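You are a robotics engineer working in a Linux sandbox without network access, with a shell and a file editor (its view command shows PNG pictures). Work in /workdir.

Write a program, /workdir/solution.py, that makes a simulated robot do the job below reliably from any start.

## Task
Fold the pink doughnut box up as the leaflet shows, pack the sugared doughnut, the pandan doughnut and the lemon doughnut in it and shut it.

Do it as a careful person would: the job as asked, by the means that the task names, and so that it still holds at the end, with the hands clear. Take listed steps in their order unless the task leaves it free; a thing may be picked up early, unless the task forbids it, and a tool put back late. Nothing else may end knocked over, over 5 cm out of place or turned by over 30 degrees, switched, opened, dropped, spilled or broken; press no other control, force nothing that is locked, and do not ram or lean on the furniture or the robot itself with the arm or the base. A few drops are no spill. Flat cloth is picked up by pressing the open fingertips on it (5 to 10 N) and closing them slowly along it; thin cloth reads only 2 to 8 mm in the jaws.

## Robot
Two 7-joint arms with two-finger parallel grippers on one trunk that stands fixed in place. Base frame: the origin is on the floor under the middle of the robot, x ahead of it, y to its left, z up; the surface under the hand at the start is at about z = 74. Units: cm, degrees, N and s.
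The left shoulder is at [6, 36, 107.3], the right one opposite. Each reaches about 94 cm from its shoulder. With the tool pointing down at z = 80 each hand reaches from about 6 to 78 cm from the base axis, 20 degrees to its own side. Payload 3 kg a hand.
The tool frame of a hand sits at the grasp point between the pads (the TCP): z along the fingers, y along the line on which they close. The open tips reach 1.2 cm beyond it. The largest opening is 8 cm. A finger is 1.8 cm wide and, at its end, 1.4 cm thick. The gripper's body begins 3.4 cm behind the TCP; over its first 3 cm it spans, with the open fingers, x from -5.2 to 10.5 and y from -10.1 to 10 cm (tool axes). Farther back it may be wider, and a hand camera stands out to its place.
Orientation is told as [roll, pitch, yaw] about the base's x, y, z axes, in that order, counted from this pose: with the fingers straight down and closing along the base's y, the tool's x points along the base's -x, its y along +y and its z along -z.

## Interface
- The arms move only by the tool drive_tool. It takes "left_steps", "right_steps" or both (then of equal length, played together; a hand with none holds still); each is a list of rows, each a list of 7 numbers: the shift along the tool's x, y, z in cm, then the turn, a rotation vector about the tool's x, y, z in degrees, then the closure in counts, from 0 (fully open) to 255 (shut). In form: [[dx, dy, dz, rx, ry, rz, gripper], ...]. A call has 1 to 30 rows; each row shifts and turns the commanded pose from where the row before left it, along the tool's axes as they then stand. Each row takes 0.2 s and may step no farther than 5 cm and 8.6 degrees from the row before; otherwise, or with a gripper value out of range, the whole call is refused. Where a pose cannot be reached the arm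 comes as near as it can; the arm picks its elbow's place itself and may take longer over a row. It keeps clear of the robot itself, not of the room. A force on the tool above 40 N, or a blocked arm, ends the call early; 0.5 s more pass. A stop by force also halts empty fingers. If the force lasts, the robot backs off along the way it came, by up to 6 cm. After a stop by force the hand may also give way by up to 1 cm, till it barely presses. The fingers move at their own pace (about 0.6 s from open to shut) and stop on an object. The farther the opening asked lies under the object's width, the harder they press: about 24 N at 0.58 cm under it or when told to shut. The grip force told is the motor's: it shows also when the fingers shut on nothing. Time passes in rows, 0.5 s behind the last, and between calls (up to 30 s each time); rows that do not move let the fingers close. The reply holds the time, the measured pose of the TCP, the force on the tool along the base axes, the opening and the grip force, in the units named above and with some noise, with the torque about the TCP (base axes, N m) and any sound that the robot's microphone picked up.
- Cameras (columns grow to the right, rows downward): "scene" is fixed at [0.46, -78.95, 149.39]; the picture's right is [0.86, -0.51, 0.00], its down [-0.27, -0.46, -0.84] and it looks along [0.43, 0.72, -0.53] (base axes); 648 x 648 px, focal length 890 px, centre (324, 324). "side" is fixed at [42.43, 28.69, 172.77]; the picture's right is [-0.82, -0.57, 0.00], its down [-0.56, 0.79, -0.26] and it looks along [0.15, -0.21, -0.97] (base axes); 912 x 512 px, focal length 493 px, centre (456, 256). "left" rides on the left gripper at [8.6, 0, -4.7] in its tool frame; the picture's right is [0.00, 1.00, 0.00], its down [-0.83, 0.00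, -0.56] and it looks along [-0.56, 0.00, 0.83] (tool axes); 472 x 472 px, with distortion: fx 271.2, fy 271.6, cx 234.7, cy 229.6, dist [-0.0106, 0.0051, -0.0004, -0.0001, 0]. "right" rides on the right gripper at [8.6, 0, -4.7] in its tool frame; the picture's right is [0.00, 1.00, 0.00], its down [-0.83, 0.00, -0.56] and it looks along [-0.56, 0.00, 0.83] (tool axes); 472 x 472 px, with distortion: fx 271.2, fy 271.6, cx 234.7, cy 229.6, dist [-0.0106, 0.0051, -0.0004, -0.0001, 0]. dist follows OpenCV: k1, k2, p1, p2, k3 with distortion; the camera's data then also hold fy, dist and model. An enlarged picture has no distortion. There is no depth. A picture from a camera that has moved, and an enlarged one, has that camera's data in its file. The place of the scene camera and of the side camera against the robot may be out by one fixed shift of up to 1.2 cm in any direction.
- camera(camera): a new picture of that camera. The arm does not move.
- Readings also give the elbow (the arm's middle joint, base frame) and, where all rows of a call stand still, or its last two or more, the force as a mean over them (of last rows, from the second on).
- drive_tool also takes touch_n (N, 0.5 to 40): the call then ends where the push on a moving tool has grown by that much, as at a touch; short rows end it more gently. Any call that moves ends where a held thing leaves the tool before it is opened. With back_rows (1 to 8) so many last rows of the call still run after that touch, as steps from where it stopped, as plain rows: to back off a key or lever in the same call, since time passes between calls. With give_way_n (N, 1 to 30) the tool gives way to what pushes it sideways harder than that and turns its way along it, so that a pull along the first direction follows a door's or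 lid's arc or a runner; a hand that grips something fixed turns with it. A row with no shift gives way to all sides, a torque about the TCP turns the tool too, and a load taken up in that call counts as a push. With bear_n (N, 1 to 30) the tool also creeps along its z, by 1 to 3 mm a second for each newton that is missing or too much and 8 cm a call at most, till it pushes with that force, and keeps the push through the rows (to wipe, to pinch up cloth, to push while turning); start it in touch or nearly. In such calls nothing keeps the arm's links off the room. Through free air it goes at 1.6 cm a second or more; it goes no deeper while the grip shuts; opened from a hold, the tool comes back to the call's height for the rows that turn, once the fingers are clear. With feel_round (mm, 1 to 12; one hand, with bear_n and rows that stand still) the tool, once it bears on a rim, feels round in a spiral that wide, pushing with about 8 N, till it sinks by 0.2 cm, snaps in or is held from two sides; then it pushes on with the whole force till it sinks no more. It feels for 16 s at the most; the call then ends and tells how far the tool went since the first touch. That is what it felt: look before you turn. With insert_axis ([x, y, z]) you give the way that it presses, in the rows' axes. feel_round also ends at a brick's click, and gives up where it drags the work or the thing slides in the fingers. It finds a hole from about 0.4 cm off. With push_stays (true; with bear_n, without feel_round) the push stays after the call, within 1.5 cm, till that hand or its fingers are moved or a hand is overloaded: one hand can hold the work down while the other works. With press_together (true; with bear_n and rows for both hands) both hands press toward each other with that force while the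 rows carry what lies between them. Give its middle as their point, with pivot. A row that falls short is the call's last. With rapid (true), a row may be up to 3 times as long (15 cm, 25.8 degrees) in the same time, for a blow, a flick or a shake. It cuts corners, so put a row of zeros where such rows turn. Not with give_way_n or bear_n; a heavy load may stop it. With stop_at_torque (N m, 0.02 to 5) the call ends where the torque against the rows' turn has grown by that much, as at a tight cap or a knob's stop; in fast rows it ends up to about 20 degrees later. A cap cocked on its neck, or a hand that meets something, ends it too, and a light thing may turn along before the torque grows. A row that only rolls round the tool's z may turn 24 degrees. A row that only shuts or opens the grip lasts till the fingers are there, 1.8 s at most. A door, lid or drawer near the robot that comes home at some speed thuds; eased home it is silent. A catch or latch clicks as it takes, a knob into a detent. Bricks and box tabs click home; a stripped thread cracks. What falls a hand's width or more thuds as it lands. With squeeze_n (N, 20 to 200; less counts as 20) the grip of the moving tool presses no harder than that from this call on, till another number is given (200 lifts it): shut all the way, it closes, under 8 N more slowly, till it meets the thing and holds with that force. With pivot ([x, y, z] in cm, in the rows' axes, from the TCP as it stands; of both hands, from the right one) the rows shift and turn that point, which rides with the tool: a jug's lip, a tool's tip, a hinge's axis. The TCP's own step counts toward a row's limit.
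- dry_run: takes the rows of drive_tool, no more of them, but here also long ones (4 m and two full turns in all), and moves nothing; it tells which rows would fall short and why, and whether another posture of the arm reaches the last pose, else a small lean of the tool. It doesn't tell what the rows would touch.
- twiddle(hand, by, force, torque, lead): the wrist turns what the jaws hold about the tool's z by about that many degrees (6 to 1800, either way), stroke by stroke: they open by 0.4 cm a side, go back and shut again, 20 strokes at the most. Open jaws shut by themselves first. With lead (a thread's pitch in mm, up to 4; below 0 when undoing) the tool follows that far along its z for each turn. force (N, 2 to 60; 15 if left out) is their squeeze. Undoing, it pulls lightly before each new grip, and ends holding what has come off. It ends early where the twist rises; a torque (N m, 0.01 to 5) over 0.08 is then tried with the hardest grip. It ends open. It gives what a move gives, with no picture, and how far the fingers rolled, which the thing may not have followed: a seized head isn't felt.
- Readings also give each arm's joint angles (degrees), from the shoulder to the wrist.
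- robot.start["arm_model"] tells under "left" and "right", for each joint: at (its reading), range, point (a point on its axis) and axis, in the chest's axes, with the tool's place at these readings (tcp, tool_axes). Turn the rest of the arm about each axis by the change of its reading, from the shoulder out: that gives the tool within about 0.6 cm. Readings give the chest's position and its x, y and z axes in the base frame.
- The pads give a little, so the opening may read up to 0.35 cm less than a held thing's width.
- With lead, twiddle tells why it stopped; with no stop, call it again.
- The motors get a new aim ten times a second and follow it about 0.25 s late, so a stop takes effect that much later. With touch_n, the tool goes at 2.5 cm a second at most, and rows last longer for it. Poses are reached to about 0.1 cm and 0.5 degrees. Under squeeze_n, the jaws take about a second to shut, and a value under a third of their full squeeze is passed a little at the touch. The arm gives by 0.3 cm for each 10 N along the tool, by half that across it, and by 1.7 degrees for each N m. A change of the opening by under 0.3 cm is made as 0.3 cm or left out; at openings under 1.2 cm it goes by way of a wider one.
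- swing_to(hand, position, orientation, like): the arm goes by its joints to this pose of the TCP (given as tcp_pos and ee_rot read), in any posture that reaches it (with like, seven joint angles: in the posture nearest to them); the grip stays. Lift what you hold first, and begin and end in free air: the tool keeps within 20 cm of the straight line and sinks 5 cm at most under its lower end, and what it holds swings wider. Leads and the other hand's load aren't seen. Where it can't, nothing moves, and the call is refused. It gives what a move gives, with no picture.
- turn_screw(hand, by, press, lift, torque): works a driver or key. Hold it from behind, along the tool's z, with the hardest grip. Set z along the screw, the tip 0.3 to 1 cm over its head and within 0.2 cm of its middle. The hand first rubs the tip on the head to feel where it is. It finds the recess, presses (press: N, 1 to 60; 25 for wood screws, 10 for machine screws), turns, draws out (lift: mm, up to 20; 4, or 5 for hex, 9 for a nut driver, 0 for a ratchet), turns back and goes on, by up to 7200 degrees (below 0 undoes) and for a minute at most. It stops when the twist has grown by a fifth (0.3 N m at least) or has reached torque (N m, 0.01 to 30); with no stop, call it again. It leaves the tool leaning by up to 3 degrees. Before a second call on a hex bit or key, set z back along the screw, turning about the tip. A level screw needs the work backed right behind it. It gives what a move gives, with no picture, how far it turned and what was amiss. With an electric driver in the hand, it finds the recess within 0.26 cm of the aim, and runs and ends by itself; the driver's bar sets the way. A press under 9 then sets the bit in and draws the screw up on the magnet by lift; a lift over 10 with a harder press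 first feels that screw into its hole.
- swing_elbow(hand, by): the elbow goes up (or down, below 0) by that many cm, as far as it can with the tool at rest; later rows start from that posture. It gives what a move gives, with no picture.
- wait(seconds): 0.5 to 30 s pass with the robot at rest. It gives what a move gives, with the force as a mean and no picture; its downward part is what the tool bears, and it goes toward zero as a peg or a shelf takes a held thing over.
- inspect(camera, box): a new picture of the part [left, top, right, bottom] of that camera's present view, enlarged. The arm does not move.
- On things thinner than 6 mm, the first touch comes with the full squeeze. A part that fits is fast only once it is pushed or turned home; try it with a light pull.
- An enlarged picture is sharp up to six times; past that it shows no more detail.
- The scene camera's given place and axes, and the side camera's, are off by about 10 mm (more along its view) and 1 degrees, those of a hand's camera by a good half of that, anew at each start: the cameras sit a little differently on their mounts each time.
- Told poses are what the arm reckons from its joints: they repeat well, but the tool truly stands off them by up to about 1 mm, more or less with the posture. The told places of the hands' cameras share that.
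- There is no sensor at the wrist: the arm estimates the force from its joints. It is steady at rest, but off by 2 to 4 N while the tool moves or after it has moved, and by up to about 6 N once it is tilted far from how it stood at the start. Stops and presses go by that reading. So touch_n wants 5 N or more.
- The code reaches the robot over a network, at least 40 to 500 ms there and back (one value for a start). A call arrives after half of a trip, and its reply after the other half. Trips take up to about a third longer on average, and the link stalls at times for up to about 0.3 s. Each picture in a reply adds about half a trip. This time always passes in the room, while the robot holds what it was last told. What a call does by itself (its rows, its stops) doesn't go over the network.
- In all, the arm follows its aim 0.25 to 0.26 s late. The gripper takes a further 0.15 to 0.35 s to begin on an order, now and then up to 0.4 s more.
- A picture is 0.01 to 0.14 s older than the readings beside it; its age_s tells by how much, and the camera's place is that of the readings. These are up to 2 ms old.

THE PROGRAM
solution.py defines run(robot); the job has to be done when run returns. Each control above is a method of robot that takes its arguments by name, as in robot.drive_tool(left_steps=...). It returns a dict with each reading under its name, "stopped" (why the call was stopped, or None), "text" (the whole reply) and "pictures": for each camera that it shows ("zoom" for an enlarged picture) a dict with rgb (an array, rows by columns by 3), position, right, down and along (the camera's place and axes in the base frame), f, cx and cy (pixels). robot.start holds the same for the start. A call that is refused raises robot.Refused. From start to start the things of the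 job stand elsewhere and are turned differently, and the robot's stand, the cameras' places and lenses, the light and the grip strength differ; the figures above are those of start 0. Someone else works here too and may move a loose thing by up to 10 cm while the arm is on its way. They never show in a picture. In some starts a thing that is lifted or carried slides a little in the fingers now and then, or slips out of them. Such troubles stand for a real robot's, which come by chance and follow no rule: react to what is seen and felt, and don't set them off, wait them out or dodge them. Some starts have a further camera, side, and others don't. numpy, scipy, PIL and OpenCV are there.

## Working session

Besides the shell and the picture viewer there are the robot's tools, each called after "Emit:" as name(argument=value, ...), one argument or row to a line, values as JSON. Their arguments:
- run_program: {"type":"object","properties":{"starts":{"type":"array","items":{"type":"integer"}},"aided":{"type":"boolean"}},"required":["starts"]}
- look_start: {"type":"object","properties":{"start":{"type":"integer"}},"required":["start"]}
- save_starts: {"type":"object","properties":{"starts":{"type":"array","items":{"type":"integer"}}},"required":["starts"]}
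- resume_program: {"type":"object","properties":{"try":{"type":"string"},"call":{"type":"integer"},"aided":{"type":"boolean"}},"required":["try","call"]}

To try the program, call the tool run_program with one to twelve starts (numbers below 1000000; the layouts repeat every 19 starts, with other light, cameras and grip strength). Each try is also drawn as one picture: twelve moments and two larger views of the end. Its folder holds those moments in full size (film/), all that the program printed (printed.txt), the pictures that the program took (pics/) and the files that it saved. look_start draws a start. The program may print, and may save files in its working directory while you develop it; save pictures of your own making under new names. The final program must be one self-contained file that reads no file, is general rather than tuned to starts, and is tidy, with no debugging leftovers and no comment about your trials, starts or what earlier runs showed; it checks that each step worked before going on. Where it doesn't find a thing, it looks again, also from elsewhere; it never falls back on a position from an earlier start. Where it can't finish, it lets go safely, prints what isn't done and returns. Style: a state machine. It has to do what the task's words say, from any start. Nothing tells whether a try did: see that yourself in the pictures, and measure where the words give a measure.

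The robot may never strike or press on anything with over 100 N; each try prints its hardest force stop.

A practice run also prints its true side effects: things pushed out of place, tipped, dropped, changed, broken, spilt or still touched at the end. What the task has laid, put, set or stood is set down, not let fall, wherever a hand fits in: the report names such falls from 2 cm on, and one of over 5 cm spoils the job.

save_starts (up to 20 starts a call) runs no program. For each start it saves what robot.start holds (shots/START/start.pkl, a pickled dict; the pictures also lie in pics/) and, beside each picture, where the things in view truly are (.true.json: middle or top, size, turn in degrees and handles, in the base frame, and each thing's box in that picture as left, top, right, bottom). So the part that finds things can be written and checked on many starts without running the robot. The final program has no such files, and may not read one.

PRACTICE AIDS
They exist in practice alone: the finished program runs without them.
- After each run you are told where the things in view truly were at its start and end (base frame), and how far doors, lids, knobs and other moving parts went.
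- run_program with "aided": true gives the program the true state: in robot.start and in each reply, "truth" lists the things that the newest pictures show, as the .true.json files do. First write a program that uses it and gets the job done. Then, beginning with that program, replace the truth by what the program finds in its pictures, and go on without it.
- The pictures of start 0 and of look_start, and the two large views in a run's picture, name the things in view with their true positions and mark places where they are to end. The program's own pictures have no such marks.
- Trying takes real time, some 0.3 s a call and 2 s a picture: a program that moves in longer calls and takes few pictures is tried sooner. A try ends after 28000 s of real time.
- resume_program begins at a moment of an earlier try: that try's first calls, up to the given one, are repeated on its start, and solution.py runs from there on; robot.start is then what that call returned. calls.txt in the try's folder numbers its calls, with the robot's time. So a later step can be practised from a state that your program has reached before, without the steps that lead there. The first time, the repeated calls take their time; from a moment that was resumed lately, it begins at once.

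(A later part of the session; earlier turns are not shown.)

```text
truly, at the end (base frame, cm): pink doughnut box middle [35.2, 31.2, 74.1], turned -44.0 degrees; sugared doughnut middle [37.2, -8.0, 76.3], turned -122.0 degrees; pink doughnut box inside top [35.5, 31.5, 74.3], turned -44.0 degrees; pandan doughnut middle [44.7, -12.6, 76.3], turned -122.0 degrees; lemon doughnut middle [52.2, -17.3, 76.3], turned -122.0 degrees; pink doughnut box tuck flap middle [38.8, 34.9, 94.5], turned to 0.7 degrees (shut 90.0, open 0.0); pink doughnut box left lid wing middle [30.4, 43.7, 86.1], turned to 0.4 degrees (shut 90.0, open 0.0); pink doughnut box lid middle [39.1, 35.2, 86.1], turned to 4.9 degrees (shut 90.0, open 0.0); pink doughnut box right lid wing middle [47.8, 26.8, 86.2], turned to 0.1 degrees (shut 90.0, open 0.0); pink doughnut box left back ear middle [30.3, 44.8, 77.2], turned to -12.7 degrees (shut 90.0, open 0.0); pink doughnut box right front ear middle [40.3, 17.8, 77.2], turned to -0.9 degrees (shut 90.0, open 0.0); pink doughnut box front wall middle [31.0, 26.9, 77.4], turned to 83.7 degrees (shut 90.0, open 0.0); pink doughnut box back wall middle [39.2, 35.3, 77.4], turned to 87.8 degrees (shut 90.0, open 0.0); pink doughnut box left outer wall middle [25.1, 41.1, 74.2], turned to 0.3 degrees (shut 90.0, open 0.0); pink doughnut box right outer wall middle [45.3, 21.4, 74.2], turned to 0.0 degrees (shut 90.0, open 0.0); pink doughnut box left wall top middle [22.5, 43.6, 74.2], turned to 0.1 degrees (shut 90.0, open 0.0)
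truly, parts that move: pink doughnut box left lid wing turns from 90 (shut) to 0 (open) degrees: 0 at the start, 0 to 0.5 on the way, 0.4 at the end; pink doughnut box lid turns from 90 (shut) to 0 (open) degrees: -0 at the start, -0 to 14.3 on the way, 4.9 at the end; pink doughnut box left back ear turns from 90 (shut) to 0 (open) degrees: 0 at the start, -26.5 to 0.4 on the way, -12.7 at the end; pink doughnut box back wall turns from 90 (shut) to 0 (open) degrees: -0 at the start, -0 to 147.1 on the way, 87.8 at the end; pink doughnut box tuck flap turns from 90 (shut) to 0 (open) degrees: -0 at the start, -0 to 4.3 on the way, 0.7 at the end; pink doughnut box left outer wall turns from 90 (shut) to 0 (open) degrees: -0 at the start, -0 to 0.3 on the way, 0.3 at the end; pink doughnut box right inner wall turns from 90 (shut) to 0 (open) degrees: 0 at the start, 0 to 0.6 on the way, 0.5 at the end; pink doughnut box left wall top turns from 90 (shut) to 0 (open) degrees: 0 at the start, 0 to 0.1 on the way, 0.1 at the end
square_blank: a pose is out of reach
square_blank: a pose is out of reach
square_blank: a pose is out of reach
Not done: square_blank and all that comes after it.

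start 7: the program ran to its end; ended at 630 s after 236 calls; force stops 1, the hardest at 52 N; side effects: none; picture: runs/068_start7/film.png
truly, at the start (base frame, cm): pink doughnut box middle [53.9, 27.4, 74.1], turned -67.0 degrees; sugared doughnut middle [64.9, -3.0, 76.3], turned 83.0 degrees; pink doughnut box inside top [54.3, 27.5, 74.3], turned -67.0 degrees; pandan doughnut middle [56.1, -2.0, 76.3], turned 83.0 degrees; lemon doughnut middle [47.4, -0.9, 76.3], turned 83.0 degrees; pink doughnut box left outer wall middle [48.3, 40.3, 74.1], turned to -0.0 degrees (shut 90.0, open 0.0); pink doughnut box left back ear middle [56.8, 42.8, 74.1], turned to 0.0 degrees (shut 90.0, open 0.0); pink doughnut box left wall top middle [46.9, 43.6, 74.1], turned to 0.0 degrees (shut 90.0, open 0.0); pink doughnut box left front ear middle [40.7, 35.8, 74.1], turned to -0.0 degrees (shut 90.0, open 0.0); pink doughnut box back wall middle [62.1, 30.9, 74.1], turned to -0.0 degrees (shut 90.0, open 0.0); pink doughnut box front wall middle [45.7, 23.8, 74.1], turned to 0.0 degrees (shut 90.0, open 0.0); pink doughnut box left inner wall middle [45.5, 46.8, 74.1], turned to 0.0 degrees (shut 90.0, open 0.0); pink doughnut box left lid wing middle [65.3, 45.5, 74.1], turned to 0.0 degrees (shut 90.0, open 0.0); pink doughnut box lid middle [70.1, 34.4, 74.1], turned to -0.0 degrees (shut 90.0, open 0.0); serving board middle [56.1, -2.0, 74.6], turned 83.0 degrees; pink doughnut box right outer wall middle [59.5, 14.4, 74.1], turned to -0.0 degrees (shut 90.0, open 0.0)
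truly, at the end (base frame, cm): pink doughnut box middle [51.0, 36.0, 74.1], turned -90.0 degrees; sugared doughnut middle [64.9, -3.0, 76.3], turned 83.0 degrees; pink doughnut box inside top [51.4, 36.0, 74.3], turned -90.0 degrees; pandan doughnut middle [56.1, -2.0, 76.3], turned 83.0 degrees; lemon doughnut middle [47.4, -0.9, 76.3], turned 83.0 degrees; pink doughnut box left lid wing middle [58.4, 48.1, 86.0], turned to 0.1 degrees (shut 90.0, open 0.0); pink doughnut box right lid wing middle [58.4, 23.9, 86.0], turned to 0.0 degrees (shut 90.0, open 0.0); pink doughnut box tuck flap middle [59.6, 36.0, 94.3], turned to 0.7 degrees (shut 90.0, open 0.0); pink doughnut box left inner wall middle [51.0, 48.0, 81.6], turned to 48.0 degrees (shut 90.0, open 0.0); pink doughnut box left wall top middle [51.0, 50.8, 79.6], turned to 49.6 degrees (shut 90.0, open 0.0); pink doughnut box lid middle [58.4, 36.0, 86.0], turned to -0.1 degrees (shut 90.0, open 0.0); pink doughnut box left back ear middle [54.7, 46.9, 77.6], turned to 80.2 degrees (shut 90.0, open 0.0); pink doughnut box left outer wall middle [51.0, 48.8, 76.7], turned to 51.5 degrees (shut 90.0, open 0.0); pink doughnut box left front ear middle [47.5, 46.3, 77.5], turned to 92.5 degrees (shut 90.0, open 0.0); pink doughnut box right back ear middle [54.6, 25.1, 77.6], turned to 80.7 degrees (shut 90.0, open 0.0); pink doughnut box right front ear middle [47.5, 25.5, 77.5], turned to 89.9 degrees (shut 90.0, open 0.0)
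truly, parts that move: pink doughnut box left outer wall turns from 90 (shut) to 0 (open) degrees: -0 at the start, -0 to 90.5 on the way, 51.5 at the end; pink doughnut box left back ear turns from 90 (shut) to 0 (open) degrees: 0 at the start, -23.9 to 135.8 on the way, 80.2 at the end; pink doughnut box left wall top turns from 90 (shut) to 0 (open) degrees: 0 at the start, -0.1 to 92.9 on the way, 49.6 at the end; pink doughnut box left front ear turns from 90 (shut) to 0 (open) degrees: -0 at the start, -10.4 to 157 on the way, 92.5 at the end; pink doughnut box back wall turns from 90 (shut) to 0 (open) degrees: -0 at the start, -0 to 146.2 on the way, 81.7 at the end; pink doughnut box front wall turns from 90 (shut) to 0 (open) degrees: 0 at the start, 0 to 140 on the way, 83.8 at the end; pink doughnut box left inner wall turns from 90 (shut) to 0 (open) degrees: 0 at the start, -0.1 to 112.8 on the way, 48 at the end; pink doughnut box left lid wing turns from 90 (shut) to 0 (open) degrees: 0 at the start, 0 to 0.1 on the way, 0.1 at the end
side_wall left: the tabs have not clicked home
side_wall left: the panel "left outer" stands at 52 degrees
side_wall left: stopped in row 4 (left hand): the force on the tool passed its limit at 52 N (the readings are from after the stop); the commanded pose is now the measured one
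Not done: side_wall left and all that comes after it.

start 9: the program ran to its end; ended at 1053 s after 416 calls; force stops 1, the hardest at 40 N; side effects: none; picture: runs/068_start9/film.png
truly, at the start (base frame, cm): pink doughnut box middle [59.2, 24.7, 74.1], turned -126.0 degrees; sugared doughnut middle [70.5, -20.0, 76.3], turned 60.0 degrees; pink doughnut box inside top [59.5, 24.5, 74.3], turned -126.0 degrees; pandan doughnut middle [62.9, -15.5, 76.3], turned 60.0 degrees; lemon doughnut middle [55.4, -11.1, 76.3], turned 60.0 degrees; pink doughnut box front wall middle [52.0, 29.9, 74.1], turned to 0.0 degrees (shut 90.0, open 0.0); serving board middle [62.9, -15.5, 74.6], turned 60.0 degrees; pink doughnut box right front ear middle [44.5, 19.3, 74.1], turned to -0.0 degrees (shut 90.0, open 0.0); pink doughnut box right outer wall middle [50.9, 13.3, 74.1], turned to -0.0 degrees (shut 90.0, open 0.0); pink doughnut box left front ear middle [59.7, 40.4, 74.1], turned to -0.0 degrees (shut 90.0, open 0.0); pink doughnut box right wall top middle [48.8, 10.4, 74.1], turned to 0.0 degrees (shut 90.0, open 0.0); pink doughnut box back wall middle [66.4, 19.5, 74.1], turned to -0.0 degrees (shut 90.0, open 0.0); pink doughnut box left outer wall middle [67.4, 36.1, 74.1], turned to -0.0 degrees (shut 90.0, open 0.0); pink doughnut box right back ear middle [58.7, 9.0, 74.1], turned to 0.0 degrees (shut 90.0, open 0.0); pink doughnut box right inner wall middle [46.8, 7.5, 74.1], turned to 0.0 degrees (shut 90.0, open 0.0); pink doughnut box left wall top middle [69.5, 39.1, 74.1], turned to 0.0 degrees (shut 90.0, open 0.0)
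truly, at the end (base frame, cm): pink doughnut box middle [50.0, 20.3, 74.1], turned -90.0 degrees; sugared doughnut middle [51.7, 20.2, 75.4], turned 60.0 degrees; pandan doughnut middle [48.2, 24.5, 75.4], turned 60.0 degrees; lemon doughnut middle [48.0, 16.2, 75.4], turned 60.0 degrees; pink doughnut box left wall top middle [49.9, 30.8, 80.7], turned to 77.3 degrees (shut 90.0, open 0.0); pink doughnut box right wall top middle [50.1, 9.8, 80.7], turned to 88.5 degrees (shut 90.0, open 0.0); pink doughnut box left lid wing middle [50.1, 29.9, 78.0], turned to 91.9 degrees (shut 90.0, open 0.0); pink doughnut box right lid wing middle [50.2, 10.7, 78.0], turned to 92.3 degrees (shut 90.0, open 0.0); pink doughnut box left outer wall middle [49.9, 31.2, 77.4], turned to 89.7 degrees (shut 90.0, open 0.0); pink doughnut box right outer wall middle [50.1, 9.5, 77.4], turned to 89.6 degrees (shut 90.0, open 0.0); pink doughnut box left inner wall middle [49.9, 30.5, 77.6], turned to 101.9 degrees (shut 90.0, open 0.0); pink doughnut box right inner wall middle [50.1, 10.2, 77.5], turned to 90.8 degrees (shut 90.0, open 0.0); pink doughnut box left front ear middle [46.8, 30.8, 77.3], turned to 89.5 degrees (shut 90.0, open 0.0); pink doughnut box left back ear middle [53.0, 30.8, 77.2], turned to 89.5 degrees (shut 90.0, open 0.0); pink doughnut box right back ear middle [53.1, 9.8, 77.2], turned to 89.5 degrees (shut 90.0, open 0.0); pink doughnut box lid middle [50.0, 20.3, 80.4], turned to 91.2 degrees (shut 90.0, open 0.0)
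truly, parts that move: pink doughnut box front wall turns from 90 (shut) to 0 (open) degrees: 0 at the start, 0 to 140.4 on the way, 89.2 at the end; pink doughnut box right front ear turns from 90 (shut) to 0 (open) degrees: -0 at the start, -11.2 to 157.6 on the way, 89.5 at the end; pink doughnut box right outer wall turns from 90 (shut) to 0 (open) degrees: -0 at the start, -0 to 90.4 on the way, 89.6 at the end; pink doughnut box left front ear turns from 90 (shut) to 0 (open) degrees: -0 at the start, -11.2 to 155.1 on the way, 89.5 at the end; pink doughnut box right wall top turns from 90 (shut) to 0 (open) degrees: 0 at the start, -0.5 to 99.5 on the way, 88.5 at the end; pink doughnut box back wall turns from 90 (shut) to 0 (open) degrees: -0 at the start, -0 to 145.7 on the way, 91.2 at the end; pink doughnut box left outer wall turns from 90 (shut) to 0 (open) degrees: -0 at the start, -0 to 90.4 on the way, 89.7 at the end; pink doughnut box right back ear turns from 90 (shut) to 0 (open) degrees: 0 at the start, -22.5 to 137.5 on the way, 89.5 at the end
side_wall left: the tabs have not clicked home
The box is folded, packed and shut.

start 11: the program ran to its end; ended at 627 s after 223 calls; force stops 2, the hardest at 47 N; side effects: none; picture: runs/068_start11/film.png
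truly, at the start (base frame, cm): pink doughnut box middle [55.9, 30.4, 74.1], turned -14.0 degrees; sugared doughnut middle [64.5, 3.4, 76.3], turned 148.0 degrees; pink doughnut box inside top [56.0, 30.8, 74.3], turned -14.0 degrees; pandan doughnut middle [59.8, -4.0, 76.3], turned 148.0 degrees; lemon doughnut middle [55.1, -11.5, 76.3], turned 148.0 degrees; pink doughnut box left back ear middle [45.4, 42.0, 74.1], turned to 0.0 degrees (shut 90.0, open 0.0); pink doughnut box left lid wing middle [48.4, 50.5, 74.1], turned to 0.0 degrees (shut 90.0, open 0.0); pink doughnut box back wall middle [58.0, 39.1, 74.1], turned to -0.0 degrees (shut 90.0, open 0.0); pink doughnut box lid middle [60.1, 47.5, 74.1], turned to -0.0 degrees (shut 90.0, open 0.0); serving board middle [59.8, -4.0, 74.6], turned 148.0 degrees; pink doughnut box left outer wall middle [42.2, 33.8, 74.1], turned to -0.0 degrees (shut 90.0, open 0.0); pink doughnut box tuck flap middle [62.1, 55.7, 74.1], turned to -0.0 degrees (shut 90.0, open 0.0); pink doughnut box left wall top middle [38.7, 34.7, 74.1], turned to -0.0 degrees (shut 90.0, open 0.0); pink doughnut box left inner wall middle [35.3, 35.5, 74.1], turned to -0.0 degrees (shut 90.0, open 0.0); pink doughnut box right lid wing middle [71.9, 44.7, 74.1], turned to 0.0 degrees (shut 90.0, open 0.0); pink doughnut box right back ear middle [70.6, 35.8, 74.1], turned to 0.0 degrees (shut 90.0, open 0.0)
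truly, at the end (base frame, cm): pink doughnut box middle [51.6, 37.2, 74.1], turned -90.0 degrees; sugared doughnut middle [64.5, 3.4, 76.3], turned 148.0 degrees; pink doughnut box inside top [52.0, 37.2, 74.3], turned -90.0 degrees; pandan doughnut middle [59.8, -4.0, 76.3], turned 148.0 degrees; lemon doughnut middle [55.1, -11.5, 76.3], turned 148.0 degrees; pink doughnut box left lid wing middle [57.6, 49.3, 86.1], turned to 0.1 degrees (shut 90.0, open 0.0); pink doughnut box right lid wing middle [57.5, 25.0, 86.1], turned to 0.0 degrees (shut 90.0, open 0.0); pink doughnut box tuck flap middle [56.9, 37.2, 94.4], turned to 0.4 degrees (shut 90.0, open 0.0); pink doughnut box left inner wall middle [51.6, 49.2, 81.7], turned to 34.9 degrees (shut 90.0, open 0.0); pink doughnut box left wall top middle [51.6, 51.9, 79.6], turned to 58.6 degrees (shut 90.0, open 0.0); pink doughnut box lid middle [57.6, 37.2, 86.1], turned to 10.4 degrees (shut 90.0, open 0.0); pink doughnut box left back ear middle [55.1, 48.0, 77.5], turned to 81.8 degrees (shut 90.0, open 0.0); pink doughnut box left outer wall middle [51.6, 50.0, 76.7], turned to 51.6 degrees (shut 90.0, open 0.0); pink doughnut box right back ear middle [55.1, 26.3, 77.5], turned to 80.6 degrees (shut 90.0, open 0.0); pink doughnut box right front ear middle [48.1, 26.7, 77.5], turned to 90.2 degrees (shut 90.0, open 0.0); pink doughnut box left front ear middle [48.1, 47.6, 77.5], turned to 91.2 degrees (shut 90.0, open 0.0)
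truly, parts that move: pink doughnut box left back ear turns from 90 (shut) to 0 (open) degrees: 0 at the start, -18.9 to 137.4 on the way, 81.8 at the end; pink doughnut box left lid wing turns from 90 (shut) to 0 (open) degrees: 0 at the start, 0 to 0.2 on the way, 0.1 at the end; pink doughnut box back wall turns from 90 (shut) to 0 (open) degrees: -0 at the start, -0 to 144.4 on the way, 83.7 at the end; pink doughnut box lid turns from 90 (shut) to 0 (open) degrees: -0 at the start, -0 to 27 on the way, 10.4 at the end; pink doughnut box left outer wall turns from 90 (shut) to 0 (open) degrees: -0 at the start, -0 to 90.5 on the way, 51.6 at the end; pink doughnut box tuck flap turns from 90 (shut) to 0 (open) degrees: -0 at the start, -0 to 4.2 on the way, 0.4 at the end; pink doughnut box left wall top turns from 90 (shut) to 0 (open) degrees: -0 at the start, -0 to 102.8 on the way, 58.6 at the end; pink doughnut box left inner wall turns from 90 (shut) to 0 (open) degrees: -0 at the start, -0 to 108.4 on the way, 34.9 at the end
side_wall left: the tabs have not clicked home
side_wall left: stopped in row 4 (left hand): the force on the tool passed its limit at 47 N (the readings are from after the stop); the commanded pose is now the measured one
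side_wall left: stopped in row 4 (left hand): the force on the tool passed its limit at 45 N (the readings are from after the stop); the commanded pose is now the measured one
Not done: side_wall left and all that comes after it.

start 13: the program ran to its end; ended at 712 s after 250 calls; force stops 4, the hardest at 50 N; side effects: none; picture: runs/068_start13/film.png
truly, at the start (base frame, cm): pink doughnut box middle [43.2, 23.1, 74.1], turned -99.0 degrees; sugared doughnut middle [35.0, -21.2, 76.3], turned -118.0 degrees; pink doughnut box inside top [43.6, 23.0, 74.3], turned -99.0 degrees; pandan doughnut middle [42.8, -25.2, 76.3], turned -118.0 degrees; lemon doughnut middle [50.6, -29.3, 76.3], turned -118.0 degrees; pink doughnut box left lid wing middle [62.6, 32.2, 74.1], turned to 0.0 degrees (shut 90.0, open 0.0); pink doughnut box lid middle [60.7, 20.2, 74.1], turned to -0.0 degrees (shut 90.0, open 0.0); pink doughnut box left back ear middle [54.0, 34.5, 74.1], turned to 0.0 degrees (shut 90.0, open 0.0); pink doughnut box back wall middle [52.0, 21.6, 74.1], turned to -0.0 degrees (shut 90.0, open 0.0); pink doughnut box tuck flap middle [68.9, 18.9, 74.1], turned to -0.0 degrees (shut 90.0, open 0.0); pink doughnut box left outer wall middle [45.5, 37.0, 74.1], turned to -0.0 degrees (shut 90.0, open 0.0); pink doughnut box left wall top middle [46.1, 40.5, 74.1], turned to 0.0 degrees (shut 90.0, open 0.0); pink doughnut box right lid wing middle [58.7, 8.3, 74.1], turned to 0.0 degrees (shut 90.0, open 0.0); pink doughnut box left inner wall middle [46.7, 44.0, 74.1], turned to 0.0 degrees (shut 90.0, open 0.0); pink doughnut box right back ear middle [49.8, 8.8, 74.1], turned to 0.0 degrees (shut 90.0, open 0.0); leaflet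 middle [87.6, 21.4, 87.3], turned -89.0 degrees
truly, at the end (base frame, cm): pink doughnut box middle [50.4, 19.7, 74.1], turned -90.0 degrees; sugared doughnut middle [35.0, -21.2, 76.3], turned -118.0 degrees; pink doughnut box inside top [50.8, 19.7, 74.3], turned -90.0 degrees; pandan doughnut middle [42.8, -25.2, 76.3], turned -118.0 degrees; lemon doughnut middle [50.6, -29.3, 76.3], turned -118.0 degrees; pink doughnut box left lid wing middle [57.9, 31.9, 86.0], turned to 0.5 degrees (shut 90.0, open 0.0); pink doughnut box right lid wing middle [58.0, 7.7, 86.0], turned to 0.1 degrees (shut 90.0, open 0.0); pink doughnut box tuck flap middle [59.2, 19.8, 94.3], turned to 0.7 degrees (shut 90.0, open 0.0); pink doughnut box left inner wall middle [50.4, 31.7, 81.4], turned to 47.9 degrees (shut 90.0, open 0.0); pink doughnut box left wall top middle [50.4, 34.6, 79.5], turned to 52.0 degrees (shut 90.0, open 0.0); pink doughnut box lid middle [58.0, 19.8, 86.0], turned to -0.2 degrees (shut 90.0, open 0.0); pink doughnut box left back ear middle [54.1, 30.7, 77.6], turned to 79.5 degrees (shut 90.0, open 0.0); pink doughnut box right back ear middle [54.2, 8.8, 77.6], turned to 80.1 degrees (shut 90.0, open 0.0); pink doughnut box left outer wall middle [50.4, 32.6, 76.7], turned to 50.8 degrees (shut 90.0, open 0.0); pink doughnut box left front ear middle [46.8, 30.2, 77.6], turned to 91.2 degrees (shut 90.0, open 0.0); pink doughnut box right front ear middle [46.9, 9.3, 77.6], turned to 92.1 degrees (shut 90.0, open 0.0)
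truly, parts that move: pink doughnut box left lid wing turns from 90 (shut) to 0 (open) degrees: 0 at the start, 0 to 0.6 on the way, 0.5 at the end; pink doughnut box lid turns from 90 (shut) to 0 (open) degrees: -0 at the start, -0.2 to 13.1 on the way, -0.2 at the end; pink doughnut box left back ear turns from 90 (shut) to 0 (open) degrees: 0 at the start, -22.2 to 129.5 on the way, 79.5 at the end; pink doughnut box back wall turns from 90 (shut) to 0 (open) degrees: -0 at the start, -0 to 145.6 on the way, 81.1 at the end; pink doughnut box tuck flap turns from 90 (shut) to 0 (open) degrees: -0 at the start, -0 to 4.4 on the way, 0.7 at the end; pink doughnut box left outer wall turns from 90 (shut) to 0 (open) degrees: -0 at the start, -0 to 90.5 on the way, 50.8 at the end; pink doughnut box left wall top turns from 90 (shut) to 0 (open) degrees: 0 at the start, 0 to 112.1 on the way, 52 at the end; pink doughnut box right lid wing turns from 90 (shut) to 0 (open) degrees: 0 at the start, 0 to 0.1 on the way, 0.1 at the end
front_wall: the panel "front" stands at -0 degrees
side_wall left: a pose is out of reach
side_wall left: stopped in row 3 (left hand): the force on the tool passed its limit at 40 N (the readings are from after the stop); the commanded pose is now the measured one
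side_wall left: stopped in row 4 (left hand): the force on the tool passed its limit at 50 N (the readings are from after the stop); the commanded pose is now the measured one
Not done: side_wall left and all that comes after it.

start 14: the program ran to its end; ended at 637 s after 198 calls; force stops 0; side effects: none; picture: runs/068_start14/film.png
truly, at the start (base frame, cm): pink doughnut box middle [47.8, 14.0, 74.1], turned -30.0 degrees; sugared doughnut middle [40.4, -28.7, 76.3], turned -26.0 degrees; pink doughnut box inside top [48.0, 14.3, 74.3], turned -30.0 degrees; pandan doughnut middle [44.2, -20.8, 76.3], turned -26.0 degrees; lemon doughnut middle [48.1, -12.9, 76.3], turned -26.0 degrees; pink doughnut box right back ear middle [63.4, 15.0, 74.1], turned to 0.0 degrees (shut 90.0, open 0.0); pink doughnut box right lid wing middle [67.2, 23.1, 74.1], turned to 0.0 degrees (shut 90.0, open 0.0); pink doughnut box back wall middle [52.3, 21.7, 74.1], turned to -0.0 degrees (shut 90.0, open 0.0); pink doughnut box lid middle [56.7, 29.2, 74.1], turned to -0.0 degrees (shut 90.0, open 0.0); pink doughnut box right outer wall middle [60.0, 6.9, 74.1], turned to -0.0 degrees (shut 90.0, open 0.0); pink doughnut box right wall top middle [63.1, 5.1, 74.1], turned to 0.0 degrees (shut 90.0, open 0.0); pink doughnut box tuck flap middle [61.0, 36.5, 74.1], turned to -0.0 degrees (shut 90.0, open 0.0); pink doughnut box right inner wall middle [66.1, 3.3, 74.1], turned to 0.0 degrees (shut 90.0, open 0.0); yellow t-shirt middle [77.0, -42.2, 77.6], its own corners (two of the hem, then the upper outer ends) [[85.0, -42.2, 74.2], [77.7, -43.3, 74.2], [72.3, -33.0, 74.1], [82.5, -50.5, 74.1]], the middle of its top edge [68.7, -40.9, 74.5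], 19% lying open; pink doughnut box left lid wing middle [46.3, 35.4, 74.1], turned to 0.0 degrees (shut 90.0, open 0.0); pink doughnut box left back ear middle [41.0, 28.1, 74.1], turned to 0.0 degrees (shut 90.0, open 0.0)
truly, at the end (base frame, cm): pink doughnut box middle [41.4, 16.3, 74.2], turned -45.0 degrees; sugared doughnut middle [40.4, -28.7, 76.3], turned -26.0 degrees; pink doughnut box inside top [41.7, 16.6, 74.3], turned -45.0 degrees; pandan doughnut middle [44.2, -20.8, 76.3], turned -26.0 degrees; lemon doughnut middle [48.1, -12.9, 76.3], turned -26.0 degrees; pink doughnut box right front ear middle [46.2, 2.7, 77.2], turned to -0.0 degrees (shut 90.0, open 0.0); pink doughnut box left lid wing middle [45.3, 37.4, 74.2], turned to 0.1 degrees (shut 90.0, open 0.0); pink doughnut box left back ear middle [38.4, 31.7, 74.2], turned to 0.1 degrees (shut 90.0, open 0.0); pink doughnut box front wall middle [37.0, 11.9, 77.3], turned to 78.5 degrees (shut 90.0, open 0.0); pink doughnut box right outer wall middle [51.4, 6.4, 74.2], turned to 0.0 degrees (shut 90.0, open 0.0); serving board middle [44.2, -20.8, 74.6], turned -26.0 degrees; pink doughnut box right wall top middle [53.9, 3.8, 74.2], turned to -0.4 degrees (shut 90.0, open 0.0); pink doughnut box right inner wall middle [56.4, 1.4, 74.2], turned to 0.4 degrees (shut 90.0, open 0.0); pink doughnut box lid middle [53.9, 28.8, 74.2], turned to 0.0 degrees (shut 90.0, open 0.0); pink doughnut box left outer wall middle [31.4, 26.3, 74.2], turned to 0.0 degrees (shut 90.0, open 0.0); pink doughnut box left wall top middle [28.9, 28.8, 74.2], turned to -0.0 degrees (shut 90.0, open 0.0)
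truly, parts that move: pink doughnut box right back ear turns from 90 (shut) to 0 (open) degrees: 0 at the start, 0 to 0.1 on the way, 0.1 at the end; pink doughnut box right lid wing turns from 90 (shut) to 0 (open) degrees: 0 at the start, 0 to 0.1 on the way, 0 at the end; pink doughnut box back wall turns from 90 (shut) to 0 (open) degrees: -0 at the start, -0 to 0.1 on the way, -0 at the end; pink doughnut box lid turns from 90 (shut) to 0 (open) degrees: -0 at the start, -0 to -0 on the way, 0 at the end; pink doughnut box right outer wall turns from 90 (shut) to 0 (open) degrees: -0 at the start, -0 to 0.1 on the way, 0 at the end; pink doughnut box right wall top turns from 90 (shut) to 0 (open) degrees: 0 at the start, -0.5 to 0 on the way, -0.4 at the end; pink doughnut box tuck flap turns from 90 (shut) to 0 (open) degrees: -0 at the start, -0 to 0.1 on the way, 0 at the end; pink doughnut box right inner wall turns from 90 (shut) to 0 (open) degrees: 0 at the start, 0 to 0.6 on the way, 0.4 at the end
front_wall: the panel "front" stands at -0 degrees
back_wall: the panel "back" stands at -0 degrees
back_wall: the panel "back" stands at -0 degrees
back_wall: the panel "back" stands at -0 degrees
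Not done: back_wall and all that comes after it.

start 22: the program ran to its end; ended at 627 s after 225 calls; force stops 2, the hardest at 50 N; side effects: none; picture: runs/068_start22/film.png
truly, at the start (base frame, cm): pink doughnut box middle [46.8, 15.1, 74.1], turned -56.0 degrees; sugared doughnut middle [38.3, -23.2, 76.3], turned -63.0 degrees; pink doughnut box inside top [47.2, 15.3, 74.3], turned -56.0 degrees; pandan doughnut middle [46.1, -19.2, 76.3], turned -63.0 degrees; lemon doughnut middle [53.9, -15.2, 76.3], turned -63.0 degrees; pink doughnut box lid middle [61.4, 25.0, 74.1], turned to -0.0 degrees (shut 90.0, open 0.0); pink doughnut box tuck flap middle [68.4, 29.7, 74.1], turned to -0.0 degrees (shut 90.0, open 0.0); yellow t-shirt middle [72.0, -42.2, 77.6], its own corners (two of the hem, then the upper outer ends) [[80.0, -42.2, 74.2], [72.7, -43.3, 74.2], [67.3, -33.0, 74.1], [77.5, -50.5, 74.1]], the middle of its top edge [63.7, -40.9, 74.5], 19% lying open; pink doughnut box back wall middle [54.2, 20.1, 74.1], turned to -0.0 degrees (shut 90.0, open 0.0); pink doughnut box right lid wing middle [68.2, 15.0, 74.1], turned to 0.0 degrees (shut 90.0, open 0.0); pink doughnut box left lid wing middle [54.7, 35.0, 74.1], turned to 0.0 degrees (shut 90.0, open 0.0); pink doughnut box right back ear middle [61.4, 9.3, 74.1], turned to 0.0 degrees (shut 90.0, open 0.0); leaflet middle [88.6, 24.7, 87.3], turned -81.0 degrees; pink doughnut box left back ear middle [46.8, 30.8, 74.1], turned to 0.0 degrees (shut 90.0, open 0.0); serving board middle [46.1, -19.2, 74.6], turned -63.0 degrees; pink doughnut box right outer wall middle [54.8, 3.4, 74.1], turned to -0.0 degrees (shut 90.0, open 0.0)
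truly, at the end (base frame, cm): pink doughnut box middle [49.9, 20.0, 74.1], turned -90.0 degrees; sugared doughnut middle [38.3, -23.2, 76.3], turned -63.0 degrees; pink doughnut box inside top [50.3, 20.0, 74.3], turned -90.0 degrees; pandan doughnut middle [46.1, -19.2, 76.3], turned -63.0 degrees; lemon doughnut middle [53.9, -15.2, 76.3], turned -63.0 degrees; pink doughnut box right lid wing middle [57.5, 7.9, 86.0], turned to 0.0 degrees (shut 90.0, open 0.0); pink doughnut box left lid wing middle [57.5, 32.1, 86.0], turned to 0.1 degrees (shut 90.0, open 0.0); pink doughnut box tuck flap middle [58.7, 20.0, 94.3], turned to 0.6 degrees (shut 90.0, open 0.0); pink doughnut box left inner wall middle [49.9, 32.8, 82.5], turned to 2.3 degrees (shut 90.0, open 0.0); pink doughnut box left wall top middle [49.9, 34.7, 79.5], turned to 69.4 degrees (shut 90.0, open 0.0); pink doughnut box lid middle [57.5, 20.0, 86.0], turned to 1.6 degrees (shut 90.0, open 0.0); pink doughnut box left back ear middle [53.6, 31.0, 77.6], turned to 78.8 degrees (shut 90.0, open 0.0); pink doughnut box right back ear middle [53.7, 9.1, 77.6], turned to 81.7 degrees (shut 90.0, open 0.0); pink doughnut box left outer wall middle [49.9, 32.8, 76.7], turned to 51.1 degrees (shut 90.0, open 0.0); pink doughnut box right front ear middle [46.5, 9.5, 77.5], turned to 90.6 degrees (shut 90.0, open 0.0); pink doughnut box left front ear middle [46.4, 30.5, 77.5], turned to 89.0 degrees (shut 90.0, open 0.0)
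truly, parts that move: pink doughnut box lid turns from 90 (shut) to 0 (open) degrees: -0 at the start, -0 to 13.5 on the way, 1.6 at the end; pink doughnut box tuck flap turns from 90 (shut) to 0 (open) degrees: -0 at the start, -0 to 4.5 on the way, 0.6 at the end; pink doughnut box back wall turns from 90 (shut) to 0 (open) degrees: -0 at the start, -0 to 146.3 on the way, 80 at the end; pink doughnut box right lid wing turns from 90 (shut) to 0 (open) degrees: 0 at the start, 0 to 0.1 on the way, 0 at the end; pink doughnut box left lid wing turns from 90 (shut) to 0 (open) degrees: 0 at the start, 0 to 0.2 on the way, 0.1 at the end; pink doughnut box right back ear turns from 90 (shut) to 0 (open) degrees: 0 at the start, -24.3 to 138.4 on the way, 81.7 at the end; pink doughnut box left back ear turns from 90 (shut) to 0 (open) degrees: 0 at the start, -24.3 to 130.8 on the way, 78.8 at the end; pink doughnut box right outer wall turns from 90 (shut) to 0 (open) degrees: -0 at the start, -0.5 to 0.2 on the way, 0.1 at the end
side_wall left: the panel "left outer" stands at 51 degrees
side_wall left: stopped in row 3 (left hand): the force on the tool passed its limit at 46 N (the readings are from after the stop); the commanded pose is now the measured one
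side_wall left: stopped in row 3 (left hand): the force on the tool passed its limit at 50 N (the readings are from after the stop); the commanded pose is now the measured one
Not done: side_wall left and all that comes after it.

start 27: the program ran to its end; ended at 602 s after 216 calls; force stops 4, the hardest at 51 N; side effects: none; picture: runs/068_start27/film.png
truly, at the start (base frame, cm): pink doughnut box middle [47.8, 19.6, 74.1], turned -115.0 degrees; sugared doughnut middle [36.5, -15.0, 76.3], turned -118.0 degrees; pink doughnut box inside top [48.2, 19.4, 74.3], turned -115.0 degrees; pandan doughnut middle [44.3, -19.1, 76.3], turned -118.0 degrees; lemon doughnut middle [52.1, -23.2, 76.3], turned -118.0 degrees; pink doughnut box back wall middle [56.0, 15.9, 74.1], turned to -0.0 degrees (shut 90.0, open 0.0); pink doughnut box right back ear middle [50.4, 4.1, 74.1], turned to 0.0 degrees (shut 90.0, open 0.0); pink doughnut box front wall middle [39.8, 23.3, 74.1], turned to 0.0 degrees (shut 90.0, open 0.0); pink doughnut box right outer wall middle [42.0, 6.7, 74.1], turned to -0.0 degrees (shut 90.0, open 0.0); pink doughnut box lid middle [63.9, 12.2, 74.1], turned to -0.0 degrees (shut 90.0, open 0.0); pink doughnut box left back ear middle [61.2, 27.7, 74.1], turned to 0.0 degrees (shut 90.0, open 0.0); pink doughnut box left outer wall middle [53.7, 32.4, 74.1], turned to -0.0 degrees (shut 90.0, open 0.0); pink doughnut box right wall top middle [40.5, 3.5, 74.1], turned to 0.0 degrees (shut 90.0, open 0.0); pink doughnut box right lid wing middle [58.9, 1.2, 74.1], turned to 0.0 degrees (shut 90.0, open 0.0); pink doughnut box right front ear middle [34.5, 11.4, 74.1], turned to -0.0 degrees (shut 90.0, open 0.0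); pink doughnut box left lid wing middle [68.9, 23.2, 74.1], turned to 0.0 degrees (shut 90.0, open 0.0)
truly, at the end (base frame, cm): pink doughnut box middle [49.4, 20.0, 74.1], turned -88.0 degrees; sugared doughnut middle [36.5, -15.0, 76.3], turned -118.0 degrees; pink doughnut box inside top [49.8, 20.0, 74.3], turned -88.0 degrees; pandan doughnut middle [44.3, -19.1, 76.3], turned -118.0 degrees; lemon doughnut middle [52.1, -23.2, 76.3], turned -118.0 degrees; pink doughnut box left lid wing middle [56.3, 32.4, 86.0], turned to 0.2 degrees (shut 90.0, open 0.0); pink doughnut box right lid wing middle [57.3, 8.2, 86.0], turned to 0.0 degrees (shut 90.0, open 0.0); pink doughnut box tuck flap middle [57.4, 20.3, 94.4], turned to 0.6 degrees (shut 90.0, open 0.0); pink doughnut box left inner wall middle [48.9, 32.5, 82.1], turned to 31.5 degrees (shut 90.0, open 0.0); pink doughnut box left wall top middle [48.8, 34.9, 79.5], turned to 53.1 degrees (shut 90.0, open 0.0); pink doughnut box lid middle [56.8, 20.3, 86.0], turned to 6.1 degrees (shut 90.0, open 0.0); pink doughnut box left back ear middle [52.8, 31.2, 77.7], turned to 78.0 degrees (shut 90.0, open 0.0); pink doughnut box left outer wall middle [48.9, 32.9, 76.7], turned to 50.8 degrees (shut 90.0, open 0.0); pink doughnut box left front ear middle [45.4, 30.3, 77.6], turned to 91.5 degrees (shut 90.0, open 0.0); pink doughnut box right back ear middle [53.7, 9.4, 77.7], turned to 83.4 degrees (shut 90.0, open 0.0); pink doughnut box right front ear middle [46.2, 9.6, 77.6], turned to 95.4 degrees (shut 90.0, open 0.0)
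truly, parts that move: pink doughnut box back wall turns from 90 (shut) to 0 (open) degrees: -0 at the start, -0 to 145 on the way, 79.2 at the end; pink doughnut box right back ear turns from 90 (shut) to 0 (open) degrees: 0 at the start, -20.5 to 140.6 on the way, 83.4 at the end; pink doughnut box front wall turns from 90 (shut) to 0 (open) degrees: 0 at the start, 0 to 136 on the way, 81.2 at the end; pink doughnut box right outer wall turns from 90 (shut) to 0 (open) degrees: -0 at the start, -0.4 to 0.8 on the way, 0 at the end; pink doughnut box lid turns from 90 (shut) to 0 (open) degrees: -0 at the start, -0 to 17.9 on the way, 6.1 at the end; pink doughnut box left back ear turns from 90 (shut) to 0 (open) degrees: 0 at the start, -20.5 to 129.1 on the way, 78 at the end; pink doughnut box left outer wall turns from 90 (shut) to 0 (open) degrees: -0 at the start, -0 to 90.4 on the way, 50.8 at the end; pink doughnut box right wall top turns from 90 (shut) to 0 (open) degrees: 0 at the start, -0.5 to 0 on the way, -0.1 at the end
side_wall left: a pose is out of reach
side_wall left: stopped in row 5 (left hand): the force on the tool passed its limit at 48 N (the readings are from after the stop); the commanded pose is now the measured one
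side_wall left: stopped in row 3 (left hand): the force on the tool passed its limit at 51 N (the readings are from after the stop); the commanded pose is now the measured one
Not done: side_wall left and all that comes after it.
```

```bash
cd /workdir; grep -h 'real seconds' runs/068*/log.txt | cut -c1-20 | tr '\n' ' '; echo; for s in 0 9 7 11 22; do echo == $s; ./v 068_start$s/ '1,$p' 200 2>/dev/null | head -0; sed -E 's/J\([^)]*\)//g; s/\(the readings are.*//; s/; the commanded pose.*//; s/ box\([^)]*\)y-?[0-9]+//; s/side_wall.roll_flap/SW/; s/raise_flap.//' runs/068_start$s/log.txt | awk '/erect_back/&&/back=/{print} /SW/{n++} n>0&&n<21&&/=|!|\(/{print}' | cut -c1-130 | head -22; done
```

```text
real seconds 2093.99 real seconds 1441.75 real seconds 1604.16 real seconds 1058.06 real seconds 1070.83 real seconds 1456.15 real seconds 1380.85 real seconds 520.358 real seconds 1557.54 real seconds 2388.91 
== 0
138 erect_back t452 L(-10.0,8.4,4.2)F(-4,1,-0)w2.9 back=92
139 erect_back t454 L(-20.9,10.0,6.0)F(-1,-2,-2)w0.0 back=88
159 SW t510 L(-27.8,-0.8,6.1)F(-0,-2,-0)w8.0 Louter=35
160 SW t515 L(-16.9,-0.5,11.3)F(-1,-1,-2)w8.0 LbackE=88 Linner=5 Louter=80 Ltop=13
161 SW t518 L(-10.7,-0.9,7.1)F(2,-1,2)w8.0 Linner=14 Louter=90 Ltop=92
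162 SW t520 L(-8.8,-1.0,7.1)F(-1,-1,-0)w4.2 LbackE=92 Linner=11 Ltop=96
163 SW/clamp t522 L(-8.9,-0.8,4.1)F(-4,-2,3)w3.9 Linner=44 Ltop=99
165 SW/clamp t525 L(-9.5,-0.8,3.8)F(0,-1,4)w2.6 Linner=59
167 SW/clamp t529 L(-9.9,-0.7,4.0)F(2,-1,4)w1.9 LbackE=90 LfrontE=90 Linner=82 Ltop=84
169 SW/clamp t532 L(-10.4,-0.7,4.1)F(-2,-1,7)w0.9 Linner=110 Ltop=70
171 SW/clamp t537 L(-10.4,-0.7,4.2)F(-2,0,-1)w0.9 Linner=104 Ltop=76
173 SW/clamp t539 L(-10.4,-0.6,4.0)F(-5,-4,28)w0.9 Linner=100 Ltop=80
   ! 173 heard: click, click
175 SW/clamp t542 L(-10.4,-0.6,4.0)F(1,-1,-2)w2.2 back=88
177 SW t545 L(-23.8,-3.0,14.1)F(1,-0,-1)w3.0 
178 side_wall/post t549 L(-20.8,0.0,35.0)F(1,-1,-0)w8.0 
180 hold/release t551 R(5.6,-5.7,4.9)F(2,2,-0)w3.5 
181 hold/release t552 R(5.6,-5.8,10.7)F(1,2,1)w3.5 
182 hold/release t554 R(21.2,0.0,35.0)F(1,1,-1)w8.0 
183 hold/approach t557 L(-5.3,-7.5,10.6)F(-1,-1,-0)w7.0 
186 hold/pinch_front t561 L(-5.3,-5.6,4.9)F(-1,-1,-2)w0.3 
187 hold/pinch_front t562 L(-5.3,-5.6,4.9)F(0,-3,10)w0.3 
== 9
138 erect_back t452 L(-10.1,8.3,4.2)F(-3,5,3)w3.0 back=92
139 erect_back t455 L(-21.0,9.9,6.0)F(2,-0,1)w0.0 back=87
160 SW t512 L(-28.1,-0.9,6.4)F(-4,1,4)w8.0 Linner=6 Louter=29 Ltop=11
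161 SW t516 L(-17.1,-0.6,11.3)F(-0,-0,0)w8.0 LbackE=87 Louter=81
162 SW t520 L(-10.8,-1.1,7.1)F(1,1,4)w8.0 LbackE=90 Linner=56 Louter=90 Ltop=56
163 SW t522 L(-9.0,-1.1,7.1)F(0,0,3)w4.1 Linner=52 Ltop=61
164 SW/clamp t524 L(-9.0,-0.9,4.1)F(-1,0,4)w3.8 LbackE=94 Linner=72 Ltop=74
166 SW/clamp t527 L(-9.6,-0.8,3.9)F(-2,1,4)w2.5 Linner=86
168 SW/clamp t530 L(-10.2,-0.9,3.9)F(2,1,0)w1.6 LbackE=90 LfrontE=90 Linner=108 Ltop=66
   ! 168 stopped in row 2 (left hand): the held thing left the tool
169 SW/clamp t530 L(-10.2,-0.8,3.9)F(1,1,2)w1.6 R(5.4,-5.6,4.8)F(3,2,3)w0.3 Linner=106
171 SW/clamp t533 L(-10.5,-0.8,4.0)F(3,1,1)w0.9 Linner=112
173 SW/clamp t536 L(-10.4,-0.8,4.0)F(2,1,1)w1.0 
175 SW/clamp t539 L(-10.4,-0.8,3.8)F(4,-4,19)w1.2 Linner=103 Ltop=76
176 SW/clamp t540  Ltop=80
177 SW/clamp t542 L(-10.4,-0.8,3.8)F(1,1,2)w2.3 
179 SW t546 L(-24.0,-3.0,14.1)F(2,1,2)w3.0 
180 side_wall/post t551 L(-21.0,-0.0,35.0)F(1,1,0)w8.0 Ltop=77
182 recover/withdraw t552 R(5.4,-5.6,4.7)F(0,1,0)w3.5 
183 recover/withdraw t554 R(8.1,-5.7,12.2)F(1,1,0)w3.5 
184 recover/withdraw t555 L(-21.0,-0.1,35.0)F(0,2,2)w8.0 
185 recover/withdraw t558 R(21.0,0.0,35.0)F(0,-0,-0)w8.0 
== 7
136 erect_back t440 L(-10.1,8.4,4.2)F(-1,6,4)w2.9 back=92
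137 erect_back t443 L(-21.0,9.9,5.9)F(2,2,-0)w0.0 back=86
158 SW t498 L(-27.9,-0.9,6.1)F(-2,2,-0)w7.9 Louter=36
159 SW t503 L(-16.9,-0.6,11.3)F(-0,1,1)w7.9 back=80 LbackE=87 Linner=5 Louter=80 Ltop=13
160 SW t506 L(-10.7,-1.0,7.1)F(-1,0,3)w7.9 LbackE=92 Linner=39 Louter=89 Ltop=71
161 SW t508 L(-8.9,-1.0,7.1)F(-1,1,1)w4.2 LbackE=96 Linner=35 Ltop=75
162 SW/clamp t510 L(-9.0,-0.8,4.3)F(-3,1,6)w3.8 LfrontE=96 Linner=70
164 SW/clamp t513 L(-9.6,-0.8,3.9)F(-6,1,6)w2.5 back=82 LbackE=93 Linner=87
166 SW/clamp t515 L(-10.1,-0.8,3.9)F(-1,-0,3)w1.6 LfrontE=93 Linner=98 Ltop=73
168 SW/clamp t517 L(-10.4,-0.8,3.9)F(-6,1,2)w0.9 LbackE=90 LfrontE=90 Linner=112 Ltop=68
170 SW/clamp t520 L(-10.4,-0.8,3.9)F(-5,1,1)w0.9 
172 SW/clamp t523 L(-10.4,-0.8,3.8)F(-3,-4,21)w1.0 Linner=109
173 SW/clamp t524  Linner=105 Ltop=74
174 SW/clamp t526 L(-10.4,-0.8,3.8)F(-0,-0,-1)w2.2 Linner=107 Ltop=72
176 SW t530 L(-23.8,-3.0,13.9)F(-1,-1,-0)w3.0 
177 side_wall/post t535 L(-20.8,0.0,34.9)F(-1,1,0)w8.0 
179 recover/withdraw t536 R(5.4,-5.7,4.8)F(-0,0,-0)w3.6 
180 recover/withdraw t538 R(8.1,-5.6,12.0)F(-0,1,-1)w3.6 
181 recover/withdraw t539 L(-20.8,-0.0,34.9)F(-0,-1,-0)w8.0 
182 recover/withdraw t542 R(21.0,0.0,34.9)F(1,-0,-0)w8.0 
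185 side_wall/hold/approach t545 R(5.5,-7.5,10.7)F(-1,-1,0)w7.0 
188 side_wall/hold/pinch_front t548 R(5.5,-5.7,5.0)F(1,-2,0)w0.3 
== 11
137 erect_back t452 L(-10.0,8.4,4.3)F(-1,6,1)w2.9 back=92 lid=8
138 erect_back t454 L(-21.0,10.0,6.1)F(2,2,-0)w0.0 back=87
159 SW t511 L(-27.9,-0.8,6.4)F(-3,1,2)w7.9 
160 SW t516 L(-17.0,-0.5,11.4)F(-1,1,1)w7.9 back=82 LbackE=88 Linner=4 Louter=81 Ltop=10
161 SW t518 L(-10.7,-0.9,7.2)F(1,0,4)w8.0 LbackE=90 Linner=29 Louter=90 Ltop=78
162 SW t521 L(-8.9,-0.9,7.2)F(-3,2,2)w4.1 LbackE=94 Linner=22 Ltop=84
163 SW/clamp t524 L(-9.1,-0.7,4.3)F(-13,3,1)w3.4 Linner=56 Ltop=90
164 SW/clamp t525  LbackE=90 Linner=52
165 SW/clamp t526 L(-9.5,-0.7,4.0)F(-1,2,6)w2.6 back=84 Linner=65 Ltop=92
167 SW/clamp t528 L(-10.0,-0.7,4.1)F(1,1,2)w1.9 Linner=79 Ltop=86
168 SW/clamp t530  Linner=81 Ltop=84
169 SW/clamp t531 L(-10.3,-0.7,4.2)F(-1,0,2)w1.3 Linner=103 Ltop=71
171 SW/clamp t533 L(-10.3,-0.7,4.2)F(-1,0,3)w1.3 
173 SW/clamp t536 L(-10.4,-0.6,3.8)F(-2,-2,18)w1.1 Linner=108
175 SW/clamp t539 L(-10.4,-0.7,3.8)F(1,1,1)w2.2 
177 SW t542 L(-23.8,-3.0,14.2)F(1,1,0)w3.0 lid=10
178 side_wall/post t546 L(-20.8,0.1,35.1)F(0,0,-0)w8.0 
180 recover/withdraw t549 R(5.4,-5.7,5.0)F(-2,-1,-0)w3.5 
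181 recover/withdraw t550 R(8.2,-5.8,12.2)F(-2,-2,-0)w3.5 
182 recover/withdraw t552 L(-20.8,0.0,35.0)F(-0,0,0)w8.0 
183 recover/withdraw t554 R(21.0,0.2,35.0)F(-1,-0,0)w8.0 
186 side_wall/hold/approach t557 R(5.5,-7.4,10.7)F(-2,-1,-2)w7.0 
== 22
138 erect_back t450 L(-10.1,8.4,4.2)F(-3,4,2)w3.0 back=92
139 erect_back t452 L(-20.9,10.0,6.0)F(-1,1,2)w0.0 back=87
161 SW t510 L(-28.0,-0.7,6.3)F(-5,-0,3)w7.9 
162 SW t514 L(-16.9,-0.5,11.3)F(-1,-0,2)w8.0 back=78 LbackE=87 Linner=4 Louter=82 Ltop=10
163 SW t517 L(-10.7,-1.0,7.1)F(-1,1,4)w8.0 LbackE=95 Linner=38 Louter=90 Ltop=72
164 SW t520 L(-8.9,-1.0,7.1)F(-2,2,1)w4.2 
165 SW/clamp t522 L(-9.0,-0.7,4.2)F(-4,0,6)w3.9 LfrontE=92 Linner=77 Ltop=67
167 SW/clamp t524 L(-9.5,-0.7,4.0)F(-3,1,7)w2.6 LbackE=93 Linner=92
168 SW/clamp t525  back=80 Ltop=65
169 SW/clamp t527 L(-10.1,-0.8,3.9)F(-4,2,1)w1.6 Linner=107
171 SW/clamp t529 L(-10.4,-0.8,4.0)F(-2,0,-1)w0.9 LbackE=90 Linner=116
173 SW/clamp t532 L(-10.5,-0.8,4.0)F(-3,1,-0)w0.9 Ltop=62
175 SW/clamp t535 L(-10.3,-0.7,3.8)F(-6,-3,20)w1.0 Linner=110 Ltop=69
176 SW/clamp t536  back=82
177 SW/clamp t538 L(-10.4,-0.8,3.9)F(0,-0,1)w2.2 LfrontE=90 Linner=105 Ltop=64
179 SW t543 L(-23.8,-3.0,14.1)F(0,1,-1)w3.1 Linner=68 Louter=51 Ltop=39
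180 side_wall/post t547 L(-20.8,0.1,35.0)F(-1,1,-1)w8.0 
182 recover/withdraw t549 R(5.4,-5.7,4.8)F(1,1,0)w3.5 front=84
183 recover/withdraw t551 R(8.2,-5.6,12.2)F(0,0,0)w3.5 
184 recover/withdraw t552 L(-20.9,-0.0,34.9)F(-1,1,-2)w8.0 
185 recover/withdraw t555 R(21.0,0.0,34.9)F(0,-0,-0)w8.0 LbackE=79
188 side_wall/hold/approach t558 R(5.5,-7.4,10.6)F(-0,1,-1)w7.0 
```

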